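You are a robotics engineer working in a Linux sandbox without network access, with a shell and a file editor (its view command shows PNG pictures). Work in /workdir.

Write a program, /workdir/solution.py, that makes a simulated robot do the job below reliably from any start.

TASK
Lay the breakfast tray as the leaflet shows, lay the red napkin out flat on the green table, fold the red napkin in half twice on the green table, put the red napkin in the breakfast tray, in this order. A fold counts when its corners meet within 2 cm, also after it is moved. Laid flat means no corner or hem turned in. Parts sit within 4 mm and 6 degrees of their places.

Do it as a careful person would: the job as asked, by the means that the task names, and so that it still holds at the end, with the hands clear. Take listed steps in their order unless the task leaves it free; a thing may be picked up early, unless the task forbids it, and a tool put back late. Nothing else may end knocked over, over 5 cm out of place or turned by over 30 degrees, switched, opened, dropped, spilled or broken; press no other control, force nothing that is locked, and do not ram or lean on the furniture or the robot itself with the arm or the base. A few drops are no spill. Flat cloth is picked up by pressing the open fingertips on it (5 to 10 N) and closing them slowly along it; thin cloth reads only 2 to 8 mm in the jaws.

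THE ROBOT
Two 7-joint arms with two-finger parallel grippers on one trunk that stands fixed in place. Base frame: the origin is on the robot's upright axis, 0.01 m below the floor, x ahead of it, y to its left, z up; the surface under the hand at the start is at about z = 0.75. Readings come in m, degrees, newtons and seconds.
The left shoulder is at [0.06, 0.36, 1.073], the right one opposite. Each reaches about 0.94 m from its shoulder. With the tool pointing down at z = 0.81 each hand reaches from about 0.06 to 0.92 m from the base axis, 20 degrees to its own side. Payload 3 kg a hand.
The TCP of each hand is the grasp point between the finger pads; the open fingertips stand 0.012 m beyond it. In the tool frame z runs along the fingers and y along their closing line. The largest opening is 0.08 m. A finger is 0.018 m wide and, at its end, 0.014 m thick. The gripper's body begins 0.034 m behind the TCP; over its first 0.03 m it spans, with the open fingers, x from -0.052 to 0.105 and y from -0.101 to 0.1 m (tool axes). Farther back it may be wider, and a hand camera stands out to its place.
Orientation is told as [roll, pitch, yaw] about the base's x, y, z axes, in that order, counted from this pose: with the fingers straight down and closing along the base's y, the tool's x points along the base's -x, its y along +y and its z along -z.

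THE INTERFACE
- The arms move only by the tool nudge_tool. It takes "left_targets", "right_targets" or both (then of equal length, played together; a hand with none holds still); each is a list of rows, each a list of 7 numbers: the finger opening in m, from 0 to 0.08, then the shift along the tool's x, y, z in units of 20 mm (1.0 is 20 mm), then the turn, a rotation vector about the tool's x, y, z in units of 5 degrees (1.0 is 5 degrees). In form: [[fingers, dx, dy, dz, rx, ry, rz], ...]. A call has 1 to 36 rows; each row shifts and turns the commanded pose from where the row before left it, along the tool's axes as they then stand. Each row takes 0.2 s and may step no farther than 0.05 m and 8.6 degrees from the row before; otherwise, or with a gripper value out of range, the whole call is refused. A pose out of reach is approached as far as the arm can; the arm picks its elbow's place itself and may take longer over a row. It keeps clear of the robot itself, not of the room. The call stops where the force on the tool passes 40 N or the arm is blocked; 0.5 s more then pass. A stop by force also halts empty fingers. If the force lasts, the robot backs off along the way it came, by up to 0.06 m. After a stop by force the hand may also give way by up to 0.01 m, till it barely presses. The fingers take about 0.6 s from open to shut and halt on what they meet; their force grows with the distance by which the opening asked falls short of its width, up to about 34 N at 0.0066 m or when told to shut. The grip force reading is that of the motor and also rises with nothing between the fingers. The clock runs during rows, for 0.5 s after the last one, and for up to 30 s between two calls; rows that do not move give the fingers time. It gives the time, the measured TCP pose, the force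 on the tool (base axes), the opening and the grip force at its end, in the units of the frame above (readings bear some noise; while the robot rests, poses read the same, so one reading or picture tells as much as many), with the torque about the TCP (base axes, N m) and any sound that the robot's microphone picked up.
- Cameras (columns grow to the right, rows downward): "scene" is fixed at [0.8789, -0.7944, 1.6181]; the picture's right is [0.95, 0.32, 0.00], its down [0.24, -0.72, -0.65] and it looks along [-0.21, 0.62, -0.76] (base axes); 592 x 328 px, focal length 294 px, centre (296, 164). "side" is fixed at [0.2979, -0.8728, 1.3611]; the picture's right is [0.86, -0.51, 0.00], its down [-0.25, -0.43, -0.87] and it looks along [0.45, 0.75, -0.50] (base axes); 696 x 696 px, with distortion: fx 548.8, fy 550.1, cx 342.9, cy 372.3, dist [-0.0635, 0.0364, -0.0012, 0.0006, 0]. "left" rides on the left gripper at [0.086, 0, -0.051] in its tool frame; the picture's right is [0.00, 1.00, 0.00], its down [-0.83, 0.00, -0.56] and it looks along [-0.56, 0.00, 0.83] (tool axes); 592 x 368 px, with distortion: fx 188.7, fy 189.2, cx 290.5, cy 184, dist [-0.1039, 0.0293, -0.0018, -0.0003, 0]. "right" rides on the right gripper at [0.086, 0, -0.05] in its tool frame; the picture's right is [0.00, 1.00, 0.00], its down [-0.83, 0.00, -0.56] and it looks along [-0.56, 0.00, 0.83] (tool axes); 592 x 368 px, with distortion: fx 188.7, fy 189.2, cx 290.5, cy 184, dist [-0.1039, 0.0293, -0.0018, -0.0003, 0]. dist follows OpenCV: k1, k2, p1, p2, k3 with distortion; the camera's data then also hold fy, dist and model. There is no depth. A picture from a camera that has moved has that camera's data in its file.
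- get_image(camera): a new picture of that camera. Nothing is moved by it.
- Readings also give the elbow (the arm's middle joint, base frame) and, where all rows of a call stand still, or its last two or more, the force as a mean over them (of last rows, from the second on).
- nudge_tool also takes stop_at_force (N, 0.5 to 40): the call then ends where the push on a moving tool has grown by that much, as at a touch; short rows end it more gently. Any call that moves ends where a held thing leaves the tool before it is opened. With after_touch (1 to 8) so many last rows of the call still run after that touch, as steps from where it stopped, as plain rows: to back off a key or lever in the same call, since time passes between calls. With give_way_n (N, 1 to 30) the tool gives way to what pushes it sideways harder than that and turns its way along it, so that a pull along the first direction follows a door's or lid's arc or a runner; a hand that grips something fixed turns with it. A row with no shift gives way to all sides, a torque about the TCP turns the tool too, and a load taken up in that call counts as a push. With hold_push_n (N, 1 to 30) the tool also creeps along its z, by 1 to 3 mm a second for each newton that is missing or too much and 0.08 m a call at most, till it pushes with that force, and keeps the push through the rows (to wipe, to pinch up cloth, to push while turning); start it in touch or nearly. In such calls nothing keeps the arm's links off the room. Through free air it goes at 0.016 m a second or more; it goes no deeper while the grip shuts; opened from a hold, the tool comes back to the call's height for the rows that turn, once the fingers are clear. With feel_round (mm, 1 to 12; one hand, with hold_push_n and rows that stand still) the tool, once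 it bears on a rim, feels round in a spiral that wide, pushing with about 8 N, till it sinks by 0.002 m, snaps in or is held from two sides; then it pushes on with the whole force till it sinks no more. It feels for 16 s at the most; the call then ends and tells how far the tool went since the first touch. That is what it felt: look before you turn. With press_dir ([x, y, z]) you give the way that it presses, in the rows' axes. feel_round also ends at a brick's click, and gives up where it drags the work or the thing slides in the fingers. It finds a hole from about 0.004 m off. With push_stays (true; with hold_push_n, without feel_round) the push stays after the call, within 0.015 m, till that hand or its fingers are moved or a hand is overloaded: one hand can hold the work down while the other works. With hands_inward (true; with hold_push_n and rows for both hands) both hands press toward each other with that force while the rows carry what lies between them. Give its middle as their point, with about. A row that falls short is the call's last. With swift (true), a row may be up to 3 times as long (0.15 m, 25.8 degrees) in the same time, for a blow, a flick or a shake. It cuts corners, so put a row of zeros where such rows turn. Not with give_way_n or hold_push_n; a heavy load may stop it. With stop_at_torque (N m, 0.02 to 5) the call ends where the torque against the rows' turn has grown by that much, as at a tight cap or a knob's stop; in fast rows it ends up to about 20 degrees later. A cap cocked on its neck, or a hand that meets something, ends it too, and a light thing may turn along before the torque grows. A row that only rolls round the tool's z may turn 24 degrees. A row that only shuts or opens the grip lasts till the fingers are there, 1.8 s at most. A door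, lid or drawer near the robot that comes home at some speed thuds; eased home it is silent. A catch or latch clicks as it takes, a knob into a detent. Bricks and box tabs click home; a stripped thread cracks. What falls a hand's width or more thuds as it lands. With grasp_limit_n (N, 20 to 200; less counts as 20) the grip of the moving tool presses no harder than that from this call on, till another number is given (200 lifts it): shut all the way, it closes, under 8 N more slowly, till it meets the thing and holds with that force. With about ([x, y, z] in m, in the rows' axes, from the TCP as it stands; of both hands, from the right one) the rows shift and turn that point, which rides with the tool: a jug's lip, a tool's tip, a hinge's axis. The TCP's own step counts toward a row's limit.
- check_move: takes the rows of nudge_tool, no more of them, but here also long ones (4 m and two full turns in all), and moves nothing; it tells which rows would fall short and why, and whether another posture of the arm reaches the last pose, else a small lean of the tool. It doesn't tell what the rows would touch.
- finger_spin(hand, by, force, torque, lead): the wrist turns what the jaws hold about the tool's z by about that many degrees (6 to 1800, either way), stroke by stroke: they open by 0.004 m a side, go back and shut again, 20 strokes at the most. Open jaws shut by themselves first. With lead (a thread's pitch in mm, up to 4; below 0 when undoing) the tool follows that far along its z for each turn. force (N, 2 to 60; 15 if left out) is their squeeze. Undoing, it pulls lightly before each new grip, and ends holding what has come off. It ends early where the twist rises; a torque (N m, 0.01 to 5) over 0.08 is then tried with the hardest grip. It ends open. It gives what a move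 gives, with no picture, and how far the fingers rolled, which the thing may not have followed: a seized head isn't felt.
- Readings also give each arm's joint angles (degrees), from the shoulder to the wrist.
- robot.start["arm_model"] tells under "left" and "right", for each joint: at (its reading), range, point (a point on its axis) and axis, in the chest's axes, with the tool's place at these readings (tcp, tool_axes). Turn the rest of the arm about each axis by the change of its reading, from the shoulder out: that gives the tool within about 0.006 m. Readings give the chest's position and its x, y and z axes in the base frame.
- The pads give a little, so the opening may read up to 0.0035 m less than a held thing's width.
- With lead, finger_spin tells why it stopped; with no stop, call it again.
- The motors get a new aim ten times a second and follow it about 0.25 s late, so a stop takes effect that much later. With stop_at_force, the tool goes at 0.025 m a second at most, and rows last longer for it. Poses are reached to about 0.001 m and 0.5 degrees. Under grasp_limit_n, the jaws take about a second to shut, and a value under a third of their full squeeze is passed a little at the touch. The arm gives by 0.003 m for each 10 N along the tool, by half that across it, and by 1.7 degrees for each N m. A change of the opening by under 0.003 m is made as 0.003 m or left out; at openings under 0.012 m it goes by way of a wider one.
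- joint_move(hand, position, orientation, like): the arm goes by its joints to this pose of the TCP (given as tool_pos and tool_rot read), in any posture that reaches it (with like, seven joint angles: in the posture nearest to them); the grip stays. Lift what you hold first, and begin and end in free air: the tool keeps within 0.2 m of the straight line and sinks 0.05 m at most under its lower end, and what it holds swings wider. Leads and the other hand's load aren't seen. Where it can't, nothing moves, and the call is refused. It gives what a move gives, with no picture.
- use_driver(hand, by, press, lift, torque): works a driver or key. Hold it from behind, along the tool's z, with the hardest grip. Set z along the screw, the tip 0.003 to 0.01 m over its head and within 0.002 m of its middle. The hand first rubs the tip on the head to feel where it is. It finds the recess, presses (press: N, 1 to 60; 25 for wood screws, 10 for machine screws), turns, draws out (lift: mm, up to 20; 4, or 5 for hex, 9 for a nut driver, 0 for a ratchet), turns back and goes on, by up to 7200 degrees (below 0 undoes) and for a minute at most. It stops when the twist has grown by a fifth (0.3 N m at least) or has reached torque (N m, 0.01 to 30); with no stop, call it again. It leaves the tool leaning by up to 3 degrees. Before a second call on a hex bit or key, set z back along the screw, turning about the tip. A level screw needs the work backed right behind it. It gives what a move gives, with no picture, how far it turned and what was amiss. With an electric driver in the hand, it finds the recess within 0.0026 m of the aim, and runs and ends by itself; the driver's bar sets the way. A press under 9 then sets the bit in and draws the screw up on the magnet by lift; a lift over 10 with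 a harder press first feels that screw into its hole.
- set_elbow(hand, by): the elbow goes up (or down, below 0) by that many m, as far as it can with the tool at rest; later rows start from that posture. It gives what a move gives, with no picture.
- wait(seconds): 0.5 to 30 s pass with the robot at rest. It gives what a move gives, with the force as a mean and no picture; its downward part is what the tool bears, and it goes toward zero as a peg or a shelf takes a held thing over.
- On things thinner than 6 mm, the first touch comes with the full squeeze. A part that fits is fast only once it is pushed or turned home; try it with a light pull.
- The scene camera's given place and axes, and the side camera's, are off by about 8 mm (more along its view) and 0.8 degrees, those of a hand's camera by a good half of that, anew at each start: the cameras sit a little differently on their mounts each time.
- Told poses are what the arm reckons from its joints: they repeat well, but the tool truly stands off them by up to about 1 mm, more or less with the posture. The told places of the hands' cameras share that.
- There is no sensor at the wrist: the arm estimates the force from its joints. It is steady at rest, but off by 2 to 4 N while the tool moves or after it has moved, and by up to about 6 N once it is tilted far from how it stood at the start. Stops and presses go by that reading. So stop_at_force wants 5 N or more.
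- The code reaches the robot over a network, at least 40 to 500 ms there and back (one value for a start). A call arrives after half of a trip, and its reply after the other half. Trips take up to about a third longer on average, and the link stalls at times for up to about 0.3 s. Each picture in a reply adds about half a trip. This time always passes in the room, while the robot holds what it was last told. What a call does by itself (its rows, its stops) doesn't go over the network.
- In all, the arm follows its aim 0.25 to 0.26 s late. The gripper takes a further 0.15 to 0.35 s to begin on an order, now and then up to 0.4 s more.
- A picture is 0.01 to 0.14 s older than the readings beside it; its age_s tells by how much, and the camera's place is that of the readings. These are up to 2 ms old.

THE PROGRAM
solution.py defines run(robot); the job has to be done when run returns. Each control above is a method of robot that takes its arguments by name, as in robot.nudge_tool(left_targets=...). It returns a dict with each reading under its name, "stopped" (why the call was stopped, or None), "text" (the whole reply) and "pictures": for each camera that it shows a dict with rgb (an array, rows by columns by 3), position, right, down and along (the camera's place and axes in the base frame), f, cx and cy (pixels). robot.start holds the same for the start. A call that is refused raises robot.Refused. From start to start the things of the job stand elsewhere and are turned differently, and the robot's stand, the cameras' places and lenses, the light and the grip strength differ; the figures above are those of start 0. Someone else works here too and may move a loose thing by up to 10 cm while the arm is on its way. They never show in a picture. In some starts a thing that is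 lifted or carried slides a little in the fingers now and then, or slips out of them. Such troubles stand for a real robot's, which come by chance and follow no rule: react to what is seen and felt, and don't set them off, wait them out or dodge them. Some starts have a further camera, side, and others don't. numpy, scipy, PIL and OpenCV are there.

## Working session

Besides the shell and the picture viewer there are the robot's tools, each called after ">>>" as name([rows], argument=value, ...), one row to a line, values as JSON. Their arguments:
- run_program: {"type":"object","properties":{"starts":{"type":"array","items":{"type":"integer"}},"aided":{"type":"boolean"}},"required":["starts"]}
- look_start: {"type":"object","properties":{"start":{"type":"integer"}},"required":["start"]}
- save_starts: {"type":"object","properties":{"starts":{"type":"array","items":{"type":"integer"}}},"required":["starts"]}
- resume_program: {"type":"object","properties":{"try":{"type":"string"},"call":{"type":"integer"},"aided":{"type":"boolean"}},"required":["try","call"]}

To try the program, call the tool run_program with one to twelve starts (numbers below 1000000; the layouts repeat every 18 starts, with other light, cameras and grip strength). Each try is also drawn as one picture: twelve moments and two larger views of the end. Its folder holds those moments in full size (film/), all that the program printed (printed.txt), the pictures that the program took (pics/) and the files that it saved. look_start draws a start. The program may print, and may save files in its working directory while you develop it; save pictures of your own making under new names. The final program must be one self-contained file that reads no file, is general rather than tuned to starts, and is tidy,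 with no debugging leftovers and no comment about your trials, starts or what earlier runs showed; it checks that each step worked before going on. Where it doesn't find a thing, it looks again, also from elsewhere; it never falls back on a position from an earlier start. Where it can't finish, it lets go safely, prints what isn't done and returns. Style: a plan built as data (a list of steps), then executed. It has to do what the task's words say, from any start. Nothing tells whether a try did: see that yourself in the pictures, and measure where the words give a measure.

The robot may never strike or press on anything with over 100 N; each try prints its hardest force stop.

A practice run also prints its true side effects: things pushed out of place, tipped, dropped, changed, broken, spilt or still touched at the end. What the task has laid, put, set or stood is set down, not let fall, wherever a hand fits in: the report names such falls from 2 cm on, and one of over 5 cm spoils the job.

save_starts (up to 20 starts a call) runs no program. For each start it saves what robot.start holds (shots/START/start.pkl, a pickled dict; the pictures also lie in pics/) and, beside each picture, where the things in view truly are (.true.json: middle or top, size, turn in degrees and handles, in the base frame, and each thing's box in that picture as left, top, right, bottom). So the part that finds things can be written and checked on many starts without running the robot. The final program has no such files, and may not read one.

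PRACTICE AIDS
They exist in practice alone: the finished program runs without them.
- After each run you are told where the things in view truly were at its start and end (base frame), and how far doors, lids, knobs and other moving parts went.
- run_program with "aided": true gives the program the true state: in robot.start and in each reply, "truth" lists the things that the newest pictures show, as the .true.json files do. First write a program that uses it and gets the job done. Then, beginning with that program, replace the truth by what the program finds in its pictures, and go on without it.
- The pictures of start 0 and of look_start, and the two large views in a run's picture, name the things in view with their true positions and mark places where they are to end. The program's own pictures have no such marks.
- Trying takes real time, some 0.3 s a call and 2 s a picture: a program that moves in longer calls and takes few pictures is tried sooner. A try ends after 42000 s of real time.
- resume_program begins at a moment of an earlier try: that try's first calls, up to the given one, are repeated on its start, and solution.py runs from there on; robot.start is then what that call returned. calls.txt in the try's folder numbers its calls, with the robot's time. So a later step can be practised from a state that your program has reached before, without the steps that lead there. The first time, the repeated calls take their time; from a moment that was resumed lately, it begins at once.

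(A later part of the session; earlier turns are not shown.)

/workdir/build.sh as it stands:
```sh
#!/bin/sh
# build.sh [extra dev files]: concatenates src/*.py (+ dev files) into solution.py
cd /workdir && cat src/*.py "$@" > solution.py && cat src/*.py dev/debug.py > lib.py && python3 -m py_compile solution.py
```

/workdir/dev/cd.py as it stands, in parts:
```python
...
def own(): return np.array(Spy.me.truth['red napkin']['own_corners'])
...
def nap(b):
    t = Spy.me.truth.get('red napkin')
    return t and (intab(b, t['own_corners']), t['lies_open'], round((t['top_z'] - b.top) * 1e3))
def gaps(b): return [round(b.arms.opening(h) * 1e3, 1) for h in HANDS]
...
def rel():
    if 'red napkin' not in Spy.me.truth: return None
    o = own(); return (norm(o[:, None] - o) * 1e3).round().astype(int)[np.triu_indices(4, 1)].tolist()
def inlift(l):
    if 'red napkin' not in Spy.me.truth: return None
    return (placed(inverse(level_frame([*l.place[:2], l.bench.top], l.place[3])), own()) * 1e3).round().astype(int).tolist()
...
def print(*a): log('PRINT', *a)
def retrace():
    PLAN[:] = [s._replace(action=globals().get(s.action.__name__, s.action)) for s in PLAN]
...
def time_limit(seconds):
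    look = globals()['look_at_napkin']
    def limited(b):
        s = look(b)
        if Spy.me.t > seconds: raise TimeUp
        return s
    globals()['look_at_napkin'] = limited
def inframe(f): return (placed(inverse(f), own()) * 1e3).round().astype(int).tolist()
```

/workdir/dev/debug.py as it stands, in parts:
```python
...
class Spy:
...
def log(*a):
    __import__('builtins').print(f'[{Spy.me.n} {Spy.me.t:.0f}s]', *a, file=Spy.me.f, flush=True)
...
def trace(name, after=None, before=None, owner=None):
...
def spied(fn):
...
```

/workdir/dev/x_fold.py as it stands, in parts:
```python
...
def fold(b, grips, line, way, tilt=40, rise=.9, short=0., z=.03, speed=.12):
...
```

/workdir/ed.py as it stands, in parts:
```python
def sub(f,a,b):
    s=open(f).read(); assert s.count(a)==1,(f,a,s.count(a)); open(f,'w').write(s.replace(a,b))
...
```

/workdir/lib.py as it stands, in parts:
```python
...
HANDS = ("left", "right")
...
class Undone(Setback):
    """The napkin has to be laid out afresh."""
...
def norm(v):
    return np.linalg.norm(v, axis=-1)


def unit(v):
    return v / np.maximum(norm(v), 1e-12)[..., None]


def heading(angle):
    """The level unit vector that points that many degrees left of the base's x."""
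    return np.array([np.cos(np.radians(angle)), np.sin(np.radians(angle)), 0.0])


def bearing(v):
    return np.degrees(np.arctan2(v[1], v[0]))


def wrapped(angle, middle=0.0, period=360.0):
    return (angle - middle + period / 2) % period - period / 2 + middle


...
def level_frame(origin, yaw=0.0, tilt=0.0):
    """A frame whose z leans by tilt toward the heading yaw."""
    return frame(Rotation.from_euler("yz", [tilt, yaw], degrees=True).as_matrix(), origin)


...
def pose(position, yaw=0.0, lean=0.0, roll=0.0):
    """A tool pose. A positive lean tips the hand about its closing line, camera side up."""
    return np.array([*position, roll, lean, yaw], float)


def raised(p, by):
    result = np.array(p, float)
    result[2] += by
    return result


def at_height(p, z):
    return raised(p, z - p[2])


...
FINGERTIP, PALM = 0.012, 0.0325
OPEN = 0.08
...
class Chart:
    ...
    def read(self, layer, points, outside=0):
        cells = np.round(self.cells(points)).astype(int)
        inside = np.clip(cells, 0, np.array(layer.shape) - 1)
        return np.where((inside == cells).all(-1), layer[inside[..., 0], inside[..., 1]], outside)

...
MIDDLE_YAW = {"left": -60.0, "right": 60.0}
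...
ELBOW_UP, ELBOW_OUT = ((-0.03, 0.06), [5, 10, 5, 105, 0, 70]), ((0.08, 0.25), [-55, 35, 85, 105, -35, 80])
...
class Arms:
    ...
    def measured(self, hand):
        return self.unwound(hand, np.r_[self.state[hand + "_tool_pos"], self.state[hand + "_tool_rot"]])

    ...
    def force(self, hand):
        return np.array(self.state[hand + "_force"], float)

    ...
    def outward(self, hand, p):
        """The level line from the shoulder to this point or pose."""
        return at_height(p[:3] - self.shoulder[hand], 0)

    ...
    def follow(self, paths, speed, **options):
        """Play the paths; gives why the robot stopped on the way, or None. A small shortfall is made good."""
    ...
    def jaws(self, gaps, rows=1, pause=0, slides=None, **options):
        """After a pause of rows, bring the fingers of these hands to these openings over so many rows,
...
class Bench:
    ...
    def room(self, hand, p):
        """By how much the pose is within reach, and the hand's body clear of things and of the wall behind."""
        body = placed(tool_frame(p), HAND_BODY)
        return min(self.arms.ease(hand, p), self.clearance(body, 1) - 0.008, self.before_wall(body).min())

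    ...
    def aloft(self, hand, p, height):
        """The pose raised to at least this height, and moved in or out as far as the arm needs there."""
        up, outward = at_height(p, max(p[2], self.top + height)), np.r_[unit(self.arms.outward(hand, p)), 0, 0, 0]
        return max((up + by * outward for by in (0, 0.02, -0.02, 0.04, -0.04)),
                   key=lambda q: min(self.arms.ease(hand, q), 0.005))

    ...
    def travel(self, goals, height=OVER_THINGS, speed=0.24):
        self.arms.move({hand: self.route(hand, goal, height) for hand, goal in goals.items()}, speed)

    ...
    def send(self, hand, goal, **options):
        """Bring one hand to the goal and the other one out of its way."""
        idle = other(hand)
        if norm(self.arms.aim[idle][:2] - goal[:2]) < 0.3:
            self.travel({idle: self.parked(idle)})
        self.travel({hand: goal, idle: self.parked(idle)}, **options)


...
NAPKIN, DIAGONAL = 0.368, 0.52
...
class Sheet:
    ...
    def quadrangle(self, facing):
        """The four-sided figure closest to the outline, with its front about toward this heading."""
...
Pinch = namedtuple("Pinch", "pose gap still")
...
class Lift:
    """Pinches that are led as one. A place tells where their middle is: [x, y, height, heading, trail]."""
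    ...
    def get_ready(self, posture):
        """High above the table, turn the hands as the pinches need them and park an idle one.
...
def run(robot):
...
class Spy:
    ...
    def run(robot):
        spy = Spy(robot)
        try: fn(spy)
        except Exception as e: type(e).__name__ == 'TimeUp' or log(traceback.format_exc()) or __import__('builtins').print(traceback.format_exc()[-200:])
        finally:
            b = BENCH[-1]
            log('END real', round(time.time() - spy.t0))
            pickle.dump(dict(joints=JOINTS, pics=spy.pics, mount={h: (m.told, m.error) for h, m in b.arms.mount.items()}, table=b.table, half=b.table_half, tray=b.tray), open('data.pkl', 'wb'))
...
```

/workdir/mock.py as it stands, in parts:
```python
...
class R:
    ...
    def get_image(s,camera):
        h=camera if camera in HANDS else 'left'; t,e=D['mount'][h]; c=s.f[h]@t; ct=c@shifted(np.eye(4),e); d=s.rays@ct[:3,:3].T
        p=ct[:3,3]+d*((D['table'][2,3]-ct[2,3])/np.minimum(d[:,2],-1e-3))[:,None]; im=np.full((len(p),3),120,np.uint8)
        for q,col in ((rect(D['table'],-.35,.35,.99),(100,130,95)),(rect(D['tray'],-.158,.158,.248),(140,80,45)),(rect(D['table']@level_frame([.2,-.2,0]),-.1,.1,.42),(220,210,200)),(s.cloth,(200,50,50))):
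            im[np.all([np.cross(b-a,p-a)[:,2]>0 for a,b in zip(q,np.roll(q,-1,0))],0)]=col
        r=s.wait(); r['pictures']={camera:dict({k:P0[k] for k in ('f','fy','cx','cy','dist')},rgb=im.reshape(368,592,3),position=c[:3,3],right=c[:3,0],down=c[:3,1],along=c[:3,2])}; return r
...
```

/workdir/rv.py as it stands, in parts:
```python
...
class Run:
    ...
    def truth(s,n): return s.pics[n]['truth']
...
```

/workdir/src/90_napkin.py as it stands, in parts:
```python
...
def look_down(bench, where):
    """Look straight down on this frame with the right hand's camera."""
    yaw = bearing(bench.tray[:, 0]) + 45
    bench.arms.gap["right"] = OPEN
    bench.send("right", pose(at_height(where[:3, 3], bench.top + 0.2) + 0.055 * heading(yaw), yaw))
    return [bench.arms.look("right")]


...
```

```bash
cd /workdir && ls dev && cat dev/debug.py dev/cd.py dev/r3.py && grep -n "def probe" -A25 dev/e10.py; cat t1.py; cat ed.py
```

```text
base0.py
cd.py
debug.py
e1.py
e10.py
e2.py
e3.py
e4.py
e5.py
e6.py
e7.py
e8.py
e9.py
fx.py
queue.json
r1.py
r2.py
r3.py
x.py
x_fold.py

# ======== development only ========
import pickle, time, traceback
np.set_printoptions(precision=4, suppress=True, linewidth=200)
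TRUE = dict(zip(PARTS, ['blue juice glass', 'white egg cup', 'small honey jar', 'salt shaker', 'white egg']))
JOINTS = []
class Spy:
    me = None
    def __init__(s, robot):
        s.r = robot; s.start = robot.start; s.Refused = robot.Refused; s.n = 0; s.t = 0; s.truth = {}; Spy.me = s; s.last = None; s.pics = {}; s.f = open('log.txt', 'w'); s.t0 = time.time()
    def __getattr__(s, name):
        def call(**kw):
            r = getattr(s.r, name)(**kw); s.n += 1
            if 'time_s' in r: s.t = r['time_s']; s.last = r; JOINTS.append((s.n, {k: r[k] for k in r if k.endswith(('angles', 'elbow', 'tool_pos', 'tool_rot', '_force', 'gap'))}))
            for t in r.get('truth') or []: s.truth[t['name'] + ('_top' if 'top' in t else '')] = t
            ex = [l for l in r['text'].split('\n') if not l.startswith(('left_', 'right_', 'chest', 'time_s', 'left joints', 'right joints', 'taken', 'stops so far', 'hardest press')) and 'as much as was asked' not in l]
            if ex and name != 'check_move': log('  !', name, str(ex)[:260])
            if name == 'check_move': s.checked = r['text']
            if name == 'get_image':
                c = kw['camera']; s.pics[s.n] = dict({k: v for k, v in r['pictures'][c].items() if k != 'rgb'}, cam=c, truth=dict(s.truth), read={k: v for k, v in (s.last or {}).items() if k not in ('text', 'truth', 'pictures')})
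            return r
        return call
def log(*a):
    __import__('builtins').print(f'[{Spy.me.n} {Spy.me.t:.0f}s]', *a, file=Spy.me.f, flush=True)
def true_frame(part):
    t = Spy.me.truth.get(TRUE[part])
    return None if t is None else level_frame(t['centre'], t['yaw'] - 90, t['tilt'])
def fr(f): return None if f is None else f'{(f[:3, 3] * 1e3).round(1)} tilt {angle_between(f[:3, 2], UP):.1f}@{bearing(f[:, 2]):.0f}'
def trace(name, after=None, before=None, owner=None):
    fn = getattr(owner, name) if owner else globals()[name]
    def w(*a, **k):
        if before: log(name, '>', before(*a, **k))
        try: r = fn(*a, **k)
        except Setback as e:
            if not getattr(e, 'seen', 0): log('SETBACK in', name, e); e.seen = 1
            raise
        if after: log(name, after(r, *a, **k))
        return r
    setattr(owner, name, w) if owner else globals().__setitem__(name, w)
def true_held(b, hand, part):
    t = true_frame(part)
    return None if t is None else inverse(tool_frame(b.arms.measured(hand))) @ t
trace('locate', lambda r, b, p: (p.name, [q.name[:5] for q in b.parts], fr(b.parts[p]), fr(true_frame(p))))
trace('uncover', lambda r, b, p: p.name)
trace('make_room', lambda r, b, p: p.name)
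trace('plan_transfer', lambda r, b, p, g: r and (r.hand, round(float(r.cost), 1), r.take.round(3).tolist(), r.give.round(3).tolist(), 'direct' if r.goal is g else 'relay'))
trace('pick_up', lambda r, b, h, p, t: (fr(r), fr(true_held(b, h, p)), b.arms.opening(h)))
trace('check_hold', lambda r, b, h, p, held, v: ('same' if r is held else 'SLID ' + fr(r), fr(true_held(b, h, p)), b.arms.opening(h)))
trace('touch', lambda r, a, h, g, *x: (r, ((a.measured(h) - g)[:3] * 1e3).round(1).tolist(), a.force(h).tolist()), owner=Arms)
trace('seen_in_seat', lambda r, b, p, pl, h: ('goal', fr(seat(b, p, pl)), 'seen', fr(r), 'true', fr(true_frame(p))))
trace('lay_part')
BENCH = []
_init = Bench.__init__
def _keep(self, robot): _init(self, robot); BENCH.append(self)
Bench.__init__ = _keep
def spied(fn):
    def run(robot):
        spy = Spy(robot)
        try: fn(spy)
        except Exception as e: type(e).__name__ == 'TimeUp' or log(traceback.format_exc()) or __import__('builtins').print(traceback.format_exc()[-200:])
        finally:
            b = BENCH[-1]
            log('END real', round(time.time() - spy.t0))
            pickle.dump(dict(joints=JOINTS, pics=spy.pics, mount={h: (m.told, m.error) for h, m in b.arms.mount.items()}, table=b.table, half=b.table_half, tray=b.tray), open('data.pkl', 'wb'))
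    return run
import os
def tp(b, x, y, z=0.0): return placed(b.table, [x, y, z])
def intab(b, p): return (placed(inverse(b.table), p) * 1e3).round().astype(int).tolist()
def own(): return np.array(Spy.me.truth['red napkin']['own_corners'])
def face(): o = own(); return '+' if np.cross(o[1] - o[0], o[2] - o[1])[2] > 0 else '-'
def nap(b):
    t = Spy.me.truth.get('red napkin')
    return t and (intab(b, t['own_corners']), t['lies_open'], round((t['top_z'] - b.top) * 1e3))
def gaps(b): return [round(b.arms.opening(h) * 1e3, 1) for h in HANDS]
def hands(b): return [(h[0], intab(b, b.arms.measured(h)[:3]), round(b.arms.opening(h) * 1e3, 1), b.arms.force(h).round().tolist()) for h in HANDS]
def snap(b, cam='scene'):
    b.robot.get_image(camera=cam); log('snap', nap(b), hands(b))
_sheet = Sheet.__init__
def _sheet2(self, b, views, *a):
    _sheet(self, b, views, *a)
    c = self.chart; im = c.rgb.astype(np.uint8).copy()
    def cell(p): return tuple(int(q) for q in np.round(c.cells(p))[::-1])
    for p in self.edge[::3]: cv2.circle(im, cell(p), 0, (255, 255, 0), -1)
    for q in self.corners: cv2.circle(im, cell(q.point), 5 + int(6 * q.squareness), (0, 255, 255), 1)
    if 'red napkin' in Spy.me.truth:
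        for p, col in zip(own(), [(255, 255, 255), (0, 0, 255), (0, 0, 0), (255, 0, 255)]): cv2.circle(im, cell(p), 3, col, -1)
    b.pic = (im, cell, Spy.me.n); save_top(b)
    q = self.quadrangle(0); log('sheet', (q.sides * 1e3).round().astype(int), round(q.stray * 1e3), nap(b))
def save_top(b):
    im = b.pic[0][:310, 30:][::-1, ::-1].copy()
    cv2.putText(im, f'{b.pic[2]}', (44, 34), 0, 0.6, (255, 255, 255), 1)
    cv2.imwrite(f'top_{b.pic[2]:04d}.png', im[..., ::-1])
Sheet.__init__ = _sheet2
def restored(robot, src):
    b = Bench(robot); D = pickle.load(open(f'/workdir/runs/{src}/data.pkl', 'rb'))
    for h in HANDS: b.arms.mount[h].error = D['mount'][h][1]
    b.table, b.table_half, b.tray = D['table'], D['half'], D['tray']
    return b
def rel():
    if 'red napkin' not in Spy.me.truth: return None
    o = own(); return (norm(o[:, None] - o) * 1e3).round().astype(int)[np.triu_indices(4, 1)].tolist()
def inlift(l):
    if 'red napkin' not in Spy.me.truth: return None
    return (placed(inverse(level_frame([*l.place[:2], l.bench.top], l.place[3])), own()) * 1e3).round().astype(int).tolist()
def shot(b, cam):
    im = np.array(b.robot.get_image(camera=cam)['pictures'][cam]['rgb'], np.uint8)
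    im = cv2.resize(im, (500, 500))[120:420, 100:460] if cam == 'side' else im[20:320, 110:470] if cam == 'scene' else cv2.resize(im[:340, 86:494], (360, 300))
    cv2.imwrite(f'shot_{Spy.me.n:04d}.png', im[..., ::-1])
def swivel(b):
    out = []
    for h in HANDS:
        s = b.arms.shoulder[h]; d = b.arms.measured(h)[:3] - s
        out.append(int(SIDE[h] * (np.array(b.arms.state[h + '_elbow']) - s) @ heading(bearing(d) + 90) * 100))
    return out
_take = Lift.take
def _take2(l, *a):
    b = l.bench; n0 = len(b.tried)
    ok = False
    try: _take(l, *a); ok = True
    finally:
        for h, p in l.pinches.items():
            miss = not ok and any(q is p.pose for q in b.tried[n0:])
            log('PINCH', h[0], 'gap', p.gap, 'MISS' if miss else round(b.arms.opening(h) * 1e3, 1), intab(b, p.pose[:3])[:2], 'yaw', round(p.pose[5]), 'lean', round(p.pose[4]), 'sw', swivel(b)[h == 'right'])
            if hasattr(b, 'pic'): cv2.line(b.pic[0], *[b.pic[1](p.pose[:3] + k * p.gap / 2 * heading(p.pose[5] + 90)) for k in (1, -1)], (0, 0, 0) if miss else (255, 255, 255), 2)
        if hasattr(b, 'pic'): save_top(b)
Lift.take = _take2
trace('stretch', lambda r, l: round(l.span(), 3), owner=Lift)
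trace('lay', lambda r, l, lane, d, *a: (intab(l.bench, lane[:3])[:2], round(lane[3]), 'run%d' % round(1e3 * (d.run - d.length)), gaps(l.bench), inlift(l)), owner=Lift)
trace('let_go_of_hem', lambda r, l, *a: inlift(l), owner=Lift)
trace('push_over', lambda r, l: inlift(l), owner=Lift)
_cf = Arms.can_follow
def _cf2(a, paths):
    r = _cf(a, paths)
    if not r: log('CANNOT', getattr(Spy.me, 'checked', '')[:330].replace('\n', ' '))
    return r
Arms.can_follow = _cf2
trace('packet_frame', lambda r, b, s: ('PACKET', rel()))
trace('free_hands')
def print(*a): log('PRINT', *a)
def retrace():
    PLAN[:] = [s._replace(action=globals().get(s.action.__name__, s.action)) for s in PLAN]
def closeup(b, h, pt, yaw, z=.05):
    b.arms.gap[h] = OPEN
    b.travel({h: pose(at_height(pt, b.top + z) + .02 * heading(yaw), yaw)}, .08); shot(b, h)
class TimeUp(Exception): pass
def time_limit(seconds):
    look = globals()['look_at_napkin']
    def limited(b):
        s = look(b)
        if Spy.me.t > seconds: raise TimeUp
        return s
    globals()['look_at_napkin'] = limited
def inframe(f): return (placed(inverse(f), own()) * 1e3).round().astype(int).tolist()
import random
pick = random.SystemRandom().choice
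def inframe(f): return (placed(inverse(f), own()) * 1e3).round().astype(int).tolist()
def zoom(b, cam):
    im = np.array(b.robot.get_image(camera=cam)['pictures'][cam]['rgb'], np.float32)[70:330, 134:446]
    im = 255 * np.clip(im / np.percentile(im, 99), 0, 1) ** .7
    cv2.imwrite(f'shot_{Spy.me.n:04d}.png', cv2.resize(im, (360, 300), interpolation=cv2.INTER_CUBIC).clip(0, 255).astype(np.uint8)[..., ::-1])
def check_halves(b, l):
    log('F1', inlift(l), gaps(b))
    l.lead(behind(l.place, 0, .05), speed=.08); zoom(b, 'left'); zoom(b, 'right'); log('HALF', inlift(l), l.place.tolist())
    l.lead(behind(l.place, 0, .21)); log('HANG', inlift(l), gaps(b))
_app = Lift.approach
def _app2(l):
    _app(l)
    if MODE: log('F0', inlift(l))
Lift.approach = _app2
MODE = []
_close = Lift.close
def _close2(l, push):
    if MODE != ['B']: return _close(l, push)
    a = l.arms
    l.slide_fingers(dict.fromkeys(l.pinches, .005), 14, 7, hold_push_n=push, grasp_limit_n=200); log('CLOSED', gaps(l.bench))
    a.jaws(dict.fromkeys(l.pinches, 0.0), grasp_limit_n=SQUEEZE)
    a.follow({h: [raised(a.aim[h], 0.008)] for h in l.pinches}, 0.02)
Lift.close = _close2
def kshot(b):
    k = own().mean(axis=0); c = np.array(Spy.me.truth['red napkin']['centre']); yaw = bearing(c - k)
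    for y in (yaw, yaw + 180):
        for h in ('right', 'left'):
            p = pose(at_height(k, b.top + .06) + .02 * heading(y), y)
            if abs(wrapped(y - MIDDLE_YAW[h])) < 105 and b.room(h, p) > 0:
                b.arms.gap[h] = OPEN; b.send(h, p); zoom(b, h); log('KSHOT', 'in' if y > yaw else 'out', rel()); break
_fold = fold_napkin
def fold_napkin(b, fold):
    globals()['HEM_INSET'] = .018; MODE[:] = ['A']
    if fold.width < NAPKIN:
        fold = fold._replace(gap=pick([.08, .08, .062])); MODE[:] = [pick('AB')]; globals()['HEM_INSET'] = .026
    log('FOLD', 1 + (fold.width < NAPKIN), fold.gap, MODE[0])
    try: _fold(b, fold)
    finally: log('FOLDED', rel()); MODE[:] = []
    if fold.width < NAPKIN: Sheet(b, look_down(b, level_frame(b.napkin))); log('DOWN', rel()); kshot(b)
_put = put_napkin_in_tray
def put_napkin_in_tray(b):
    _put(b); kshot(b); log('CYCLE', rel()); raise Undone('again')
trace('slide_packet', lambda r, b, p, g: (inframe(g), rel()))
trace('draw_over_rim', lambda r, b, s, g: (inframe(g), rel()))
trace('pull_taut', lambda r, b, e, l: (r, round(1e3 * (l - norm(e[0] - e[1]))), rel()))
_hang = hang_by_two_corners
def hang_by_two_corners(b, l, lane, drape, taut):
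    toe = pick([0, 45]) if taut else 0; MODE[:] = []
    if toe:
        l.toe_out(toe); place = l.place; l.place = way_up(l, lane)[1]
        if not l.fits(*descent(lane, drape._replace(run=drape.length))): toe = 0
        l.toe_out(-45); l.place = place
    if toe:
        def shake(s):
            if s[2]: l.toe_out(toe); l.lead(l.place)
            Lift.shake(l, s)
        def let_go(): l.toe_out(-toe); Lift.let_go_of_hem(l)
        l.shake, l.let_go_of_hem = shake, let_go
    log('HANG2', 'toe' if toe else 'taut' if taut else 'slack', round(lane[3])); _hang(b, l, lane, drape, taut)
time_limit(1900); retrace()
_fh = free_hands
def free_hands(b):
    _fh(b)
    if Spy.me.t > 1950: raise TimeUp
run = spied(run)
5:def probe(b, h, pt, yaw, push=5):
6-    a = b.arms; a.gap[h] = 0.0
7-    p = pose(at_height(pt, b.top + FINGERTIP), yaw)
8-    b.travel({h: raised(p, .03)}, .04); a.follow({h: [raised(p, .007)]}, .025)
9-    a.jaws({h: 0.0}, 1, 9, {h: 0}, hold_push_n=push)
10-    z, f = a.measured(h)[2] - p[2], a.force(h)[2]
11-    a.follow({h: [raised(p, .03)]}, .08)
12-    return round(float(z * 1e3), 1), round(float(f), 1)
13-def do_fold(b, fold, V):
14-    if 'facings' in V: fold = fold._replace(facings=tuple(V['facings']))
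15-    fold = fold._replace(gap=V.get('gap', fold.gap), push=V.get('push', fold.push))
16-    globals()['HEM_INSET'] = V.get('hi', .018)
17-    sheet = look_at_napkin(b)
18-    for lift, *_ in islice(lifts_to_fold(b, sheet, fold), 1):
19-        lift.get_ready(ELBOW_OUT); sheet = lift.look_closely(sheet)
20-    for lift, lane, drape in lifts_to_fold(b, sheet, fold):
21-        if 'run' in V: drape = drape._replace(run=min(drape.run, V['run']))
22-        if lift.can_pass(behind(lift.place, 0, FOLDING_HEIGHT), *descent(lane, drape)): break
23-    else: raise Setback('no lane')
24-    log('F0', inlift(lift))
25-    lift.take(fold.push); log('F1', inlift(lift), gaps(b))
26-    b.creases = lane[3] + np.r_[0, b.creases[0] - lift.place[3]]
27-    lift.lead(behind(lift.place, 0, FOLDING_HEIGHT)); start, *onward = descent(lane, drape)
28-    b.napkin = at_height(behind(lane, drape.length / 2, 0)[:3], b.top)
29-    lift.lead(start, speed=.2)
30-    for t in range(V.get('tilt', 0), -1, -10):
--
39:def probes(b, sheet, lane):
40-    q = sheet.quadrangle(lane[3]); mid = q.corners.mean(axis=0); out = []
41-    k = q.corners[norm(q.corners - own()[0]).argmin()]; d = unit(mid - k); h = 'left' if k[1] > 0 else 'right'
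42-    b.send(h, pose(at_height(k, b.top + .1), wrapped(bearing(d), MIDDLE_YAW[h], 180)))
43-    for s in (-.03, .0, .01, .02, .04, .08, -.03, .01):
44-        out.append((s, probe(b, h, k + s * d, wrapped(bearing(d), MIDDLE_YAW[h], 180))))
45-    log('T1', out); log('T2', inframe(level_frame(k, bearing(d))))
46-def folds(b, P):
47-    for fold, V in zip((FIRST_FOLD, SECOND_FOLD), P['v']):
48-        lane = do_fold(b, fold, V)
49-        if V.get('probe'): probes(b, look_at_napkin(b), lane)
50-    look_at_napkin(b)
51-def zoom(b, cam):
52-    im = np.array(b.robot.get_image(camera=cam)['pictures'][cam]['rgb'], np.float32)[130:320, 176:404]
53-    im = 255 * np.clip(im / np.percentile(im, 99), 0, 1) ** .6
54-    cv2.imwrite(f'shot_{Spy.me.n:04d}.png', cv2.resize(im, (360, 300), interpolation=cv2.INTER_CUBIC).clip(0, 255).astype(np.uint8)[..., ::-1])
55-def mom(b): return [round(float(np.array(b.arms.state[h + '_moment']) @ heading(b.arms.aim[h][5])), 2) for h in HANDS]
56-def sequence(b, l, V, C, O):
57-    a = b.arms
58-    for gc, go, push in V['seq']:
59-        g = {h: x for h, x in ((C, gc), (O, go)) if x is not None}
60-        n = max(2, round(max(abs(a.gap[h] - x) for h, x in g.items()) / V.get('rate', .005)))
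61-        if push > 0: a.jaws(g, n, 6, dict.fromkeys(g, 0), hold_push_n=push, grasp_limit_n=21, push_stays=True)
62-        else:
63-            a.follow({h: [raised(a.aim[h], -push)] for h in g}, .02); a.jaws(g, n, grasp_limit_n=21)
64-        zoom(b, O); log('F1', inlift(l), gaps(b), [round(float(1e3 * (a.measured(h)[2] - b.top - FINGERTIP)), 1) for h in HANDS])
from rv import *
import time,sys
np.set_printoptions(precision=2,suppress=True)
def after_tray(d):
    R=Run('runs/'+d); ks=sorted(R.pics); N=[int(f[-8:-4]) for f in sorted(glob.glob(R.d+'/top_*'))]
    N=[n for n in N if n>100]
    b=bench_of(R,[R.view(k) for k in [k for k in ks if k<N[0]-1][-6:-2]]); b.arms.can_follow=lambda p:True
    b.parts={p:R.true(N[0],p) for p in PARTS}; return R,b
class Fake:
    def __init__(s,f,l,w):
        c=placed(f,[[l/2,w/2,0],[-l/2,w/2,0],[-l/2,-w/2,0],[l/2,-w/2,0]]); s.c=c; s.edge=np.vstack([np.linspace(a,b,50) for a,b in zip(c,np.roll(c,-1,0))]); s.f=f
    def quadrangle(s,facing):
        k=int(round(wrapped(facing-bearing(s.f[:,0]))/90)); c=np.roll(s.c,-k,0); return Quadrangle(c,norm(np.roll(c,-1,0)-c),c,0,np.zeros(4))
Lift.get_ready=lambda *a:None; Lift.press_and_slide=lambda l,m:None
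if __name__=='__main__':
  for d in sys.argv[1:]:
    R,b=after_tray(d); t0=time.time(); yaw=bearing(b.table[:,0]); T=lambda l:f'{(placed(inverse(b.table),l[1][:3])[:2]*100).round().astype(int)}@{l[1][3]-yaw:.0f} {l[0]:.1f}'
    st={hand: pose([0, 0.14 * SIDE[hand], 0]) for hand in HANDS}; out=[]
    for w in (180,0):
        l=find_lanes(b,st,BY_A_HEM,yaw+w+np.array([-10,0,10,20]))[0]; lane=l[1]; out.append(T(l))
    F=Fake(level_frame(at_height(behind(lane,.165,0)[:3],b.top),lane[3]),NAPKIN,NAPKIN)
    o=list(islice(lifts_to_fold(b,F,FIRST_FOLD),3)); out.append(''.join('ny'[pull_taut(b,F.c[k::2],.02)] for k in (0,1)))
    if o:
        lift,lane,dr=o[0]; out.append(f'| F1 r{dr.run:.2f} t{lane[4]:.0f}'+T(find_lanes(b,lift.stance(),dr,[lane[3]])[0])); b.creases=np.r_[lane[3],0]; ns=[]
        for turn,dx,dy in ((0,0,0),(8,0,0),(-8,0,0),(0,.02,0),(0,-.02,0),(0,0,.02),(0,0,-.02)):
            o=list(islice(lifts_to_fold(b,Fake(level_frame(at_height(behind(lane,.078,0)[:3]+[dx,dy,0],b.top),lane[3]+turn),NAPKIN/2,NAPKIN),SECOND_FOLD),1)); ns.append(len(o))
            if o and len(ns)==1: out.append(f'| F2 t{o[0][1][4]:.0f}'+T(find_lanes(b,o[0][0].stance(),o[0][2],[o[0][1][3]])[0]))
        out.append(''.join(map(str,ns)))
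    print(d[9:],b.table[:2,3],round(yaw),*out,f'{time.time()-t0:.0f}s',flush=True)
def sub(f,a,b):
    s=open(f).read(); assert s.count(a)==1,(f,a,s.count(a)); open(f,'w').write(s.replace(a,b))
def fn(f,name,new):
    """replace the def/class `name` (top-level, or method if name starts with '.') with new text"""
    import ast
    s=open(f).read(); L=s.split('\n'); t=ast.parse(s)
    nodes=[n for n in (ast.walk(t) if name[0]=='.' else t.body) if getattr(n,'name',None)==name.lstrip('.') and isinstance(n,(ast.FunctionDef,ast.ClassDef)) and (n.col_offset>0)==(name[0]=='.')]
    assert len(nodes)==1,(name,len(nodes)); n=nodes[0]
    if new.strip(): L[n.lineno-1:n.end_lineno]=new.strip('\n').split('\n')
    else:
        e=n.end_lineno
        while e<len(L) and not L[e].strip(): e+=1
        L[n.lineno-1:e]=[]
    open(f,'w').write('\n'.join(L))
```

```bash
cd /workdir && ./build.sh && free -m && nproc && time OMP_NUM_THREADS=1 timeout 550 python3 t1.py 051_start0 042_start2 051_start3 042_start4 042_start5 051_start6 034_start7 042_start10 042_start12 042_start13 063_start19 051_start20 051_start28 051_start32 051_start34 063_start35 2>&1 | cut -c1-220 | tail -60
```

```text
               total        used        free      shared  buff/cache   available
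Mem:            3984         322        3713          13         146        3662
Swap:              0           0           0
2
0 [0.76 0.03] 1 [-30   2]@180 3.4 [3 3]@0 2.8 yy | F1 r0.21 t55[-15  11]@135 0.5 | F2 t55[-8  2]@0 0.0 1111111 1s
2 [0.73 0.05] 10 [-28   9]@170 3.7 [5 2]@-10 2.7 yy | F1 r0.27 t55[-16  16]@135 0.6 | F2 t55[-9  2]@0 0.0 1111111 1s
3 [ 0.6  -0.07] 3 [-15  26]@170 3.7 [17 20]@-10 4.2 yy | F1 r0.32 t55[-3  2]@-45 0.1 | F2 t55[-4  8]@0 0.0 1111111 1s
4 [ 0.75 -0.03] -6 [-30   7]@180 1.0 [3 7]@0 0.7 yy | F1 r0.21 t55[-16  15]@135 0.3 | F2 t55[-5  4]@0 0.0 1111111 1s
5 [ 0.67 -0.15] -12 [-29  15]@180 1.3 [ 4 14]@0 0.8 yy | F1 r0.27 t55[-16  30]@135 0.5 | F2 t55[-6 12]@0 0.0 1111111 1s
6 [ 0.71 -0.14] -10 [-30  13]@180 1.1 [ 4 13]@0 0.8 yy | F1 r0.27 t55[-17  30]@135 1.0 | F2 t55[-7 11]@0 0.0 1111111 1s
7 [ 0.66 -0.13] 2 [-21  26]@170 2.6 [7 9]@-10 2.3 yy | F1 r0.32 t55[-15  29]@135 0.3 | F2 t55[-4 14]@0 0.0 1111111 1s
10 [ 0.56 -0.14] -2 [-15  27]@180 17.7 [16 27]@0 19.5 yy | F1 r0.32 t55[-15  26]@135 0.5 | F2 t55[-4 13]@0 0.1 1111111 1s
12 [ 0.62 -0.05] 4 [-17  27]@170 7.5 [8 3]@-10 8.3 yy | F1 r0.32 t55[-3  2]@-45 0.2 | F2 t55[-5  7]@0 0.0 1111111 1s
13 [0.72 0.07] 4 [-27   9]@170 1.9 [6 3]@-10 1.7 yy | F1 r0.27 t55[-16  14]@135 0.5 | F2 t55[-9  1]@0 0.1 1111111 1s
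19 [ 0.66 -0.17] 12 [-23  11]@200 1.3 [ 7 24]@20 1.2 yy | F1 r0.21 t55[-1 13]@-45 0.0 | F2 t55[-1 18]@0 0.0 1011111 2s
20 [ 0.64 -0.01] 10 [-26   7]@170 10.1 [7 0]@-10 6.2 yy | F1 r0.32 t55[-3  2]@-45 0.2 | F2 t55[-7  6]@0 0.0 1111111 1s
28 [ 0.56 -0.34] -2 [-16  28]@180 10.9 [15 27]@0 15.0 yy | F1 r0.21 t55[-5 30]@135 0.8 | F2 t55[16 31]@0 0.4 1111111 2s
32 [ 0.78 -0.07] 2 [-30   7]@180 2.4 [2 7]@0 1.8 yy | F1 r0.21 t55[-17  19]@135 0.6 | F2 t55[-7  8]@0 0.0 1111111 1s
34 [ 0.61 -0.27] -5 [-21  15]@200 2.0 [10 26]@20 1.0 yy | F1 r0.32 t55[-16  30]@135 0.7 | F2 t55[ 1 18]@0 0.1 1111111 1s
35 [0.76 0.07] 8 [-29   7]@170 8.6 [1 2]@0 8.0 yy | F1 r0.27 t55[-17  12]@135 1.2 | F2 t55[-9  2]@0 0.0 1110111 1s
real	0m24.709s
user	0m24.129s
sys	0m0.257s
```

```bash
cd /workdir && cat mock.py && time OMP_NUM_THREADS=1 timeout 500 python3 mock.py 2>&1 | cut -c1-200 | tail -40; cat sq.py ln.sh t19.py tops.py
```

```text
"""smoke test of the napkin stage of solution.py with a kinematic fake robot"""
import os,sys,pickle,numpy as np,cv2,inspect
os.makedirs('/tmp/mock',exist_ok=True); sys.path.insert(0,'/workdir'); os.chdir('/tmp/mock')
import solution as S
from solution import *
D=pickle.load(open('/workdir/runs/015_start8/data.pkl','rb')); P0=[p for p in D['pics'].values() if p['cam']=='left'][0]
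def rect(f,x0,x1,w): return placed(f,[[x1,w/2,0],[x0,w/2,0],[x0,-w/2,0],[x1,-w/2,0]])
class R:
    class Refused(Exception): pass
    def __init__(s):
        s.f={h:tool_frame(pose([.5,.25*SIDE[h],1.0])) for h in HANDS}; s.g=dict.fromkeys(HANDS,.08); s.cloth=rect(D['table']@level_frame([-.14,.1,0]),-.1,.1,.3); s.start=s.wait()
        K=np.array([[P0['f'],0,P0['cx']-.5],[0,P0['fy'],P0['cy']-.5],[0,0,1]]); px=np.indices((368,592))[::-1].reshape(2,-1).T.astype(float)
        s.rays=np.c_[cv2.undistortPoints(px[:,None],K,np.array(P0['dist'],float))[:,0],np.ones(len(px))]
    def wait(s,**k):
        r={'time_s':0,'text':'time_s','stopped':None,'chest axes':np.eye(3),'chest position':[0,0,1.073],'truth':[dict(name='red napkin',own_corners=s.cloth,lies_open=1,centre=s.cloth.mean(0),top_z=.75)]}
        for h in HANDS: p=tool_pose(s.f[h]); r.update({h+'_tool_pos':p[:3],h+'_tool_rot':p[3:],h+'_finger_gap':max(s.g[h],.002),h+'_force':[0,0,0],h+'_elbow':[.1,.36*SIDE[h],1.3],h+'_joint angles':[0]*7})
        return r
    def joint_move(s,**k): return s.wait()
    def check_move(s,**k): return {'text':''}
    def nudge_tool(s,**k):
        n={len(k[h+'_targets']) for h in HANDS if h+'_targets' in k}; assert len(n)==1 and 0<max(n)<=36
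        for h in HANDS:
            f0=s.f[h]
            for r in k.get(h+'_targets',[]):
                r=np.array(r); m=3 if k.get('swift') else 1; assert 0<=r[0]<=.08 and norm(r[1:4])*.02<=.05*m and norm(r[4:])*5<=8.6*m,r
                s.g[h]=r[0]; s.f[h]=s.f[h]@frame(Rotation.from_rotvec(r[4:]*5,degrees=True).as_matrix(),r[1:4]*.02)
            if h+'_targets' in k and k.get('hold_push_n') and s.g[h]==.08: s.cloth=placed(s.f[h]@inverse(f0),s.cloth)
        return s.wait()
    def get_image(s,camera):
        h=camera if camera in HANDS else 'left'; t,e=D['mount'][h]; c=s.f[h]@t; ct=c@shifted(np.eye(4),e); d=s.rays@ct[:3,:3].T
        p=ct[:3,3]+d*((D['table'][2,3]-ct[2,3])/np.minimum(d[:,2],-1e-3))[:,None]; im=np.full((len(p),3),120,np.uint8)
        for q,col in ((rect(D['table'],-.35,.35,.99),(100,130,95)),(rect(D['tray'],-.158,.158,.248),(140,80,45)),(rect(D['table']@level_frame([.2,-.2,0]),-.1,.1,.42),(220,210,200)),(s.cloth,(200,50,50))):
            im[np.all([np.cross(b-a,p-a)[:,2]>0 for a,b in zip(q,np.roll(q,-1,0))],0)]=col
        r=s.wait(); r['pictures']={camera:dict({k:P0[k] for k in ('f','fy','cx','cy','dist')},rgb=im.reshape(368,592,3),position=c[:3,3],right=c[:3,0],down=c[:3,1],along=c[:3,2])}; return r
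r=R()
def bearings(b):
    for h in HANDS: b.arms.mount[h].error=D['mount'][h][1]
    b.table,b.table_half,b.tray=D['table'],D['half'],D['tray']; b.map_table(b.look_from_above())
_lay=Lift.lay
def lay(l,lane,d,*a): _lay(l,lane,d,*a); r.cloth=rect(level_frame([*lane[:2],l.bench.top],lane[3]),.015-d.length,.015,.185 if d.width==SECOND_FOLD.drape.width else .364)
Lift.lay=lay
_un=Lift.push_over
def un(l,*a):
    _un(l,*a)
    if len(l.pinches)==1: r.cloth=rect(D['tray']@level_frame([-.03,0,0],45),-.09,.09,.18)
Lift.push_over=un
S.PLAN[:]=[Step('b',bearings,(),1)]+[s._replace(attempts=2) for s in S.PLAN if 'napkin' in s.name and 'off' not in s.name]
S.run(r)
if os.path.exists('log.txt'): os.system("grep -A12 -E 'Traceback' log.txt | tail -8; grep -E 'PRINT|END' log.txt | cut -c1-150; rm log.txt")
put the napkin in the tray: the napkin is no longer neatly folded
put the napkin in the tray: the napkin is no longer neatly folded
not done: lay the napkin out flat
not done: fold the napkin in half
not done: fold the napkin in half again
not done: put the napkin in the tray
"""sequence of napkin actions per start: sq.py RUN"""
import re,glob,sys
for f in sorted(glob.glob(f'runs/{sys.argv[1]}_start*/log.txt'),key=lambda s:int(s.split('start')[1].split('/')[0])):
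    out=[]; want=False; last=''
    for l in open(f):
        m=re.match(r'\[(\d+) (\d+)s\] (.*)',l)
        if not m: continue
        n,t,x=m.groups()
        if x.startswith('HANG2'): w=x.split(); out.append(f'{n}'+w[1][0].upper()+('v' if int(w[2])>90 else '^'))
        elif x.startswith('PINCH') and 'MISS' in x: out.append('x'+x[6])
        elif x.startswith('lay '):
            want=True
            if re.search(r'(79|80)\.\d',x): out.append('one')
        elif x.startswith('sheet') and want: out.append('='+x.split(']],')[1].split(',')[0].strip()[1:]); want=False
        elif x.startswith('FOLD '): w=x.split(); out.append(f'| {n}F{w[1]}'+(f'p{w[3]}' if w[1]=='2' else '')); last=w[1]
        elif x.startswith('FOLDED'): r=sorted(eval(x[7:])); out.append(str(r[:2] if last=='1' else r[-1:]).replace(' ',''))
        elif x.startswith('CYCLE'): out.append(f'DONE{max(eval(x[6:]))}@{t}')
        elif x.startswith('PRINT') and 'napkin' in x.split(':')[0] and not any(k in x for k in('did not catch','again','nowhere')) or 'askew' in x and 'PRINT' in x or 'ready' in x and 'PRINT' in x: out.append('<'+' '.join(x.split()[-2:])[:14]+'>')
    print(f.split('start')[1].split('/')[0]+':',' '.join(out).replace(' =','='))
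#!/bin/sh
# ln.sh run start fromcall tocall : log lines by call number
W=999 ./lg.sh $1 $2 | awk -v a=$3 -v b=$4 '{n=substr($1,2)+0} n>=a && n<=b' | cut -c1-${W:-170}
"""silhouette of the folded napkin against the true corner distances"""
import re,glob,sys,numpy as np
R={1:[],2:[]}
for f in sorted(sum((glob.glob(f'runs/{a}_start*/log.txt') for a in sys.argv[1:]),[])):
    sh=None;pre=None;fold=0;po=None
    for l in open(f):
        m=re.match(r'\[(\d+) (\d+)s\] (.*)',l)
        if not m: continue
        n,t,x=m.groups()
        w=re.match(r'sheet \[\s*(\d+)\s+(\d+)\s+(\d+)\s+(\d+)\] (\d+)',x)
        if w: sh=[int(a) for a in w.groups()]
        elif x.startswith('FOLD '): fold=int(x.split()[1]); po=None
        elif x.startswith('F1 '): pre=sh; f1=np.array(eval(x[3:x.index(']]')+2])); g=x[x.index(']]')+3:]
        elif x.startswith('push_over') and fold: po=np.array(eval(x[10:]))
        elif x.startswith('FOLDED'):
            if po is not None:
                fr=[i for i in range(4) if f1[i][0]>0]; bk=[i for i in range(4) if f1[i][0]<0]; r=sorted(eval(x[7:]))
                e=[(po[i]-po[min(bk,key=lambda j:abs(po[j][1]-po[i][1]))])[:2].tolist() for i in sorted(fr,key=lambda i:-po[i][1])] if fold==1 else (po[fr+bk]-po[bk].mean(0))[:,:2].astype(int).tolist()
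                R[fold].append((r[1] if fold==1 else r[-1],e,'pre',pre,'post',sh,g,f[5:-8],n))
            fold=0
for k in R:
    for r in sorted(R[k]): print(k,*[str(a).replace(', ',',') for a in r])
import sys,glob,os
from PIL import Image
from mont import mont
import numpy as np
# tops.py PATTERN cols scale [from [to]] : one row (or more) per run
d=sys.argv[1]; cols=int(sys.argv[2]); sc=float(sys.argv[3]); sl=slice(*[int(a) for a in sys.argv[4:]],*([None] if len(sys.argv)<6 else []))
ims=[]
for dd in sorted(glob.glob(f'runs/{d}'),key=lambda x:int(x.split('start')[1])):
    row=[np.array(Image.open(f))[15:,40:400] for f in sorted(glob.glob(dd+'/top_*.png'))[sl]]
    ims+=row+[np.zeros((295,360,3),np.uint8)]*(-len(row)%cols)
mont(ims,'pics/a.png',cols,sc)
real	0m15.847s
user	0m15.387s
sys	0m0.601s
```

```bash
cd /workdir && cat > /tmp/m2.py <<'E'
import re
s=open('/workdir/mock.py').read().replace("S.run(r)","""
_pf=S.packet_frame
def pf(b,sh):
    q=sh.quadrangle(b.creases[0]); print(q.sides.round(3),round(q.stray,3),b.creases); cv2.imwrite('/workdir/pics/m.png',sh.views[-1].rgb[...,::-1].astype(np.uint8)); return _pf(b,sh)
S.packet_frame=pf
S.run(r)""")
exec(s)
E
OMP_NUM_THREADS=1 python3 /tmp/m2.py | tail
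```

```text
[0.178 0.187 0.184 0.145] 0.019 [-95.65920643  -5.63961419]
put the napkin in the tray: the napkin is no longer neatly folded
[0.184 0.187 0.184 0.186] 0.001 [-5.32275833 84.69683391]
[0.179 0.179 0.178 0.179] 0.002 [-140.59550539  -50.57591315]
[0.179 0.187 0.184 0.146] 0.018 [-95.63166445  -5.61207221]
put the napkin in the tray: the napkin is no longer neatly folded
not done: lay the napkin out flat
not done: fold the napkin in half
not done: fold the napkin in half again
not done: put the napkin in the tray
```

View /workdir/pics/m.png

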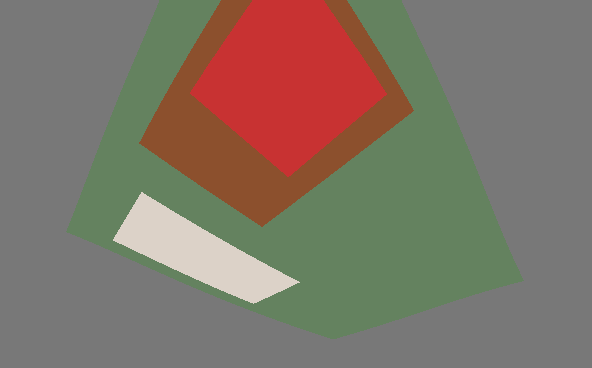

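```bash
cd /workdir && grep -n "def look_down" -A8 src_old7/90_napkin.py && python3 - <<'E'
from ed import *
sub('src/90_napkin.py',"+ 0.055 * heading(yaw), yaw))","+ 0.055 * heading(yaw), yaw, 20))")
E
./build.sh && OMP_NUM_THREADS=1 python3 /tmp/m2.py | tail
```

```text
290:def look_down(bench, where):
291-    """Look straight down on this frame with the right hand's camera."""
292-    yaw = bearing(bench.tray[:, 0]) + 45
293-    bench.arms.gap["right"] = OPEN
294-    bench.send("right", pose(at_height(where[:3, 3], bench.top + 0.2) + 0.02 * heading(yaw), yaw))
295-    return [bench.arms.look("right")]
296-
297-
298-def slide_packet(bench, packet, goal):
[0.184 0.187 0.184 0.186] 0.001 [-5.32275833 84.69683391]
[0.18  0.179 0.179 0.179] 0.001 [-140.63333921  -50.61374697]
[0.179 0.179 0.179 0.179] 0.001 [-95.4829858   -5.46339356]
```

```bash
cd /workdir && cat > dev/r4.py <<'E'
import random, resource
chance = random.SystemRandom().random
def zoom(b, cam):
    im = np.array(b.robot.get_image(camera=cam)['pictures'][cam]['rgb'], np.float32)[70:330, 134:446]
    im = 255 * np.clip(im / np.percentile(im, 99), 0, 1) ** .7
    cv2.imwrite(f'shot_{Spy.me.n:04d}.png', cv2.resize(im, (360, 300), interpolation=cv2.INTER_CUBIC).clip(0, 255).astype(np.uint8)[..., ::-1])
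MODE = []
_take3 = Lift.take
def _take4(l, *a):
    if MODE: log('F0', inlift(l))
    _take3(l, *a)
    if MODE: log('F1', inlift(l), gaps(l.bench))
Lift.take = _take4
def probe(b, h, pt, yaw, push=5, base=0):
    a = b.arms; a.gap[h] = 0.0
    p = pose(at_height(pt, b.top + FINGERTIP + base), yaw)
    b.travel({h: raised(p, .02)}, .03); a.follow({h: [raised(p, .007)]}, .025)
    a.jaws({h: 0.0}, 1, 9, {h: 0}, hold_push_n=push)
    z, f = a.measured(h)[2] - p[2], a.force(h)[2]
    a.follow({h: [raised(p, .02)]}, .08)
    return round(float(z * 1e3), 1)
def probes(b, sheet, second, base=0):
    q = sheet.quadrangle(b.creases[0]); r0 = rel()
    ks = [int((q.corners @ sum(map(heading, b.creases))).argmin())] if second else [1, 2]
    for i in ks:
        k = q.corners[i]; d = unit(unit(q.corners[i - 1] - k) + unit(q.corners[(i + 1) % 4] - k))
        opts = [(h, Pinch(pose(at_height(k, b.top + FINGERTIP + base), wrapped(bearing(d), MIDDLE_YAW[h], 180)), 0.0, 0)) for h in HANDS]
        h, pin = min(opts, key=lambda o: abs(norm(b.arms.outward(o[0], k)) - .56) + (b.room(o[0], o[1].pose) < 0))
        if b.room(h, pin.pose) < 0: log('NOPROBE'); continue
        Lift(b, {h: pin}, 0).get_ready(ELBOW_OUT); b.arms.gap[h] = 0.0; b.send(h, raised(pin.pose, .05))
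        out = [probe(b, h, k + s * d, pin.pose[5], base=base) for s in (.07, .024, .014, .006)]
        log('PROBE', 1 + second, out, [x[:2] for x in inframe(level_frame(k, bearing(d))) if abs(x[0]) + abs(x[1]) < 150], r0, rel())
        b.arms.follow({h: [b.aloft(h, b.arms.aim[h], .3)]}, .24)
def kshot(b):
    k = own().mean(axis=0); c = np.array(Spy.me.truth['red napkin']['centre']); yaw = bearing(c - k)
    for y in (yaw, yaw + 180):
        for h in ('right', 'left'):
            p = pose(at_height(k, b.top + .06) + .02 * heading(y), y)
            if abs(wrapped(y - MIDDLE_YAW[h])) < 105 and b.room(h, p) > 0:
                b.arms.gap[h] = OPEN; b.send(h, p); zoom(b, h); log('KSHOT', 'in' if y > yaw else 'out', rel())
                b.arms.follow({h: [b.aloft(h, b.arms.aim[h], .3)]}, .24); break
_fold = fold_napkin
def fold_napkin(b, fold):
    MODE[:] = ['A']; second = fold.width < NAPKIN
    log('FOLD', 1 + second, fold.gap, 'A')
    try: _fold(b, fold)
    finally: log('FOLDED', rel()); MODE[:] = []
    probes(b, LAST[0], second)
    if second: kshot(b)
LAST = []
_look = look_at_napkin
def look_at_napkin(b): LAST[:] = [_look(b)]; return LAST[0]
_put = put_napkin_in_tray
def put_napkin_in_tray(b):
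    _put(b); log('CYCLE', rel()); log('RSS', resource.getrusage(0).ru_maxrss // 1000); raise Undone('again')
trace('slide_packet', lambda r, b, p, *g: (inframe(g[-1]), rel()))
trace('draw_over_rim', lambda r, b, s, g: (inframe(g), rel()))
trace('pull_taut', lambda r, b, e, l: (r, round(1e3 * l), rel()))
trace('hang_by_one_corner', before=lambda b, s: '')
trace('spread_napkin', lambda r, b: ('FLAT', nap(b)))
_hang = hang_by_two_corners
def hang_by_two_corners(b, l, lane, drape, taut):
    calm = taut and chance() > .35
    log('HANG2', 'calm' if calm else 'taut' if taut else 'slack', round(lane[3])); _hang(b, l, lane, drape, calm)
LIMIT = 2300
time_limit(LIMIT); retrace()
_fh = free_hands
def free_hands(b):
    _fh(b)
    if Spy.me.t > LIMIT + 50 or os.path.exists('/workdir/dev/STOP'): raise TimeUp
run = spied(run)
E
./build.sh dev/debug.py dev/cd.py dev/r4.py && OMP_NUM_THREADS=1 timeout 500 python3 mock.py 2>&1 | cut -c1-200 | tail -20
cat > mem.sh <<'E'
#!/bin/sh
while true; do echo "$(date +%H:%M) $(free -m | awk '/Mem/{print $3}') $(pgrep -c python)"; sleep 60; done > /tmp/mem.log
E
chmod +x mem.sh; (setsid nohup ./mem.sh >/dev/null 2>&1 &)
```

```text
[209 0s] PRINT put the napkin in the tray: again
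[430 0s] PRINT put the napkin in the tray: again
[433 0s] PRINT not done: lay the napkin out flat
[433 0s] PRINT not done: fold the napkin in half
[433 0s] PRINT not done: fold the napkin in half again
[433 0s] PRINT not done: put the napkin in the tray
[433 0s] END real 16
```

```bash
cd /workdir && python3 - <<'E'
from ed import *
sub('dev/cd.py',"if Spy.me.t > seconds: raise TimeUp","if Spy.me.t > seconds or os.path.exists('/workdir/dev/STOP'): raise TimeUp")
E
./build.sh dev/debug.py dev/cd.py dev/r4.py
```

```text
(no output)
```

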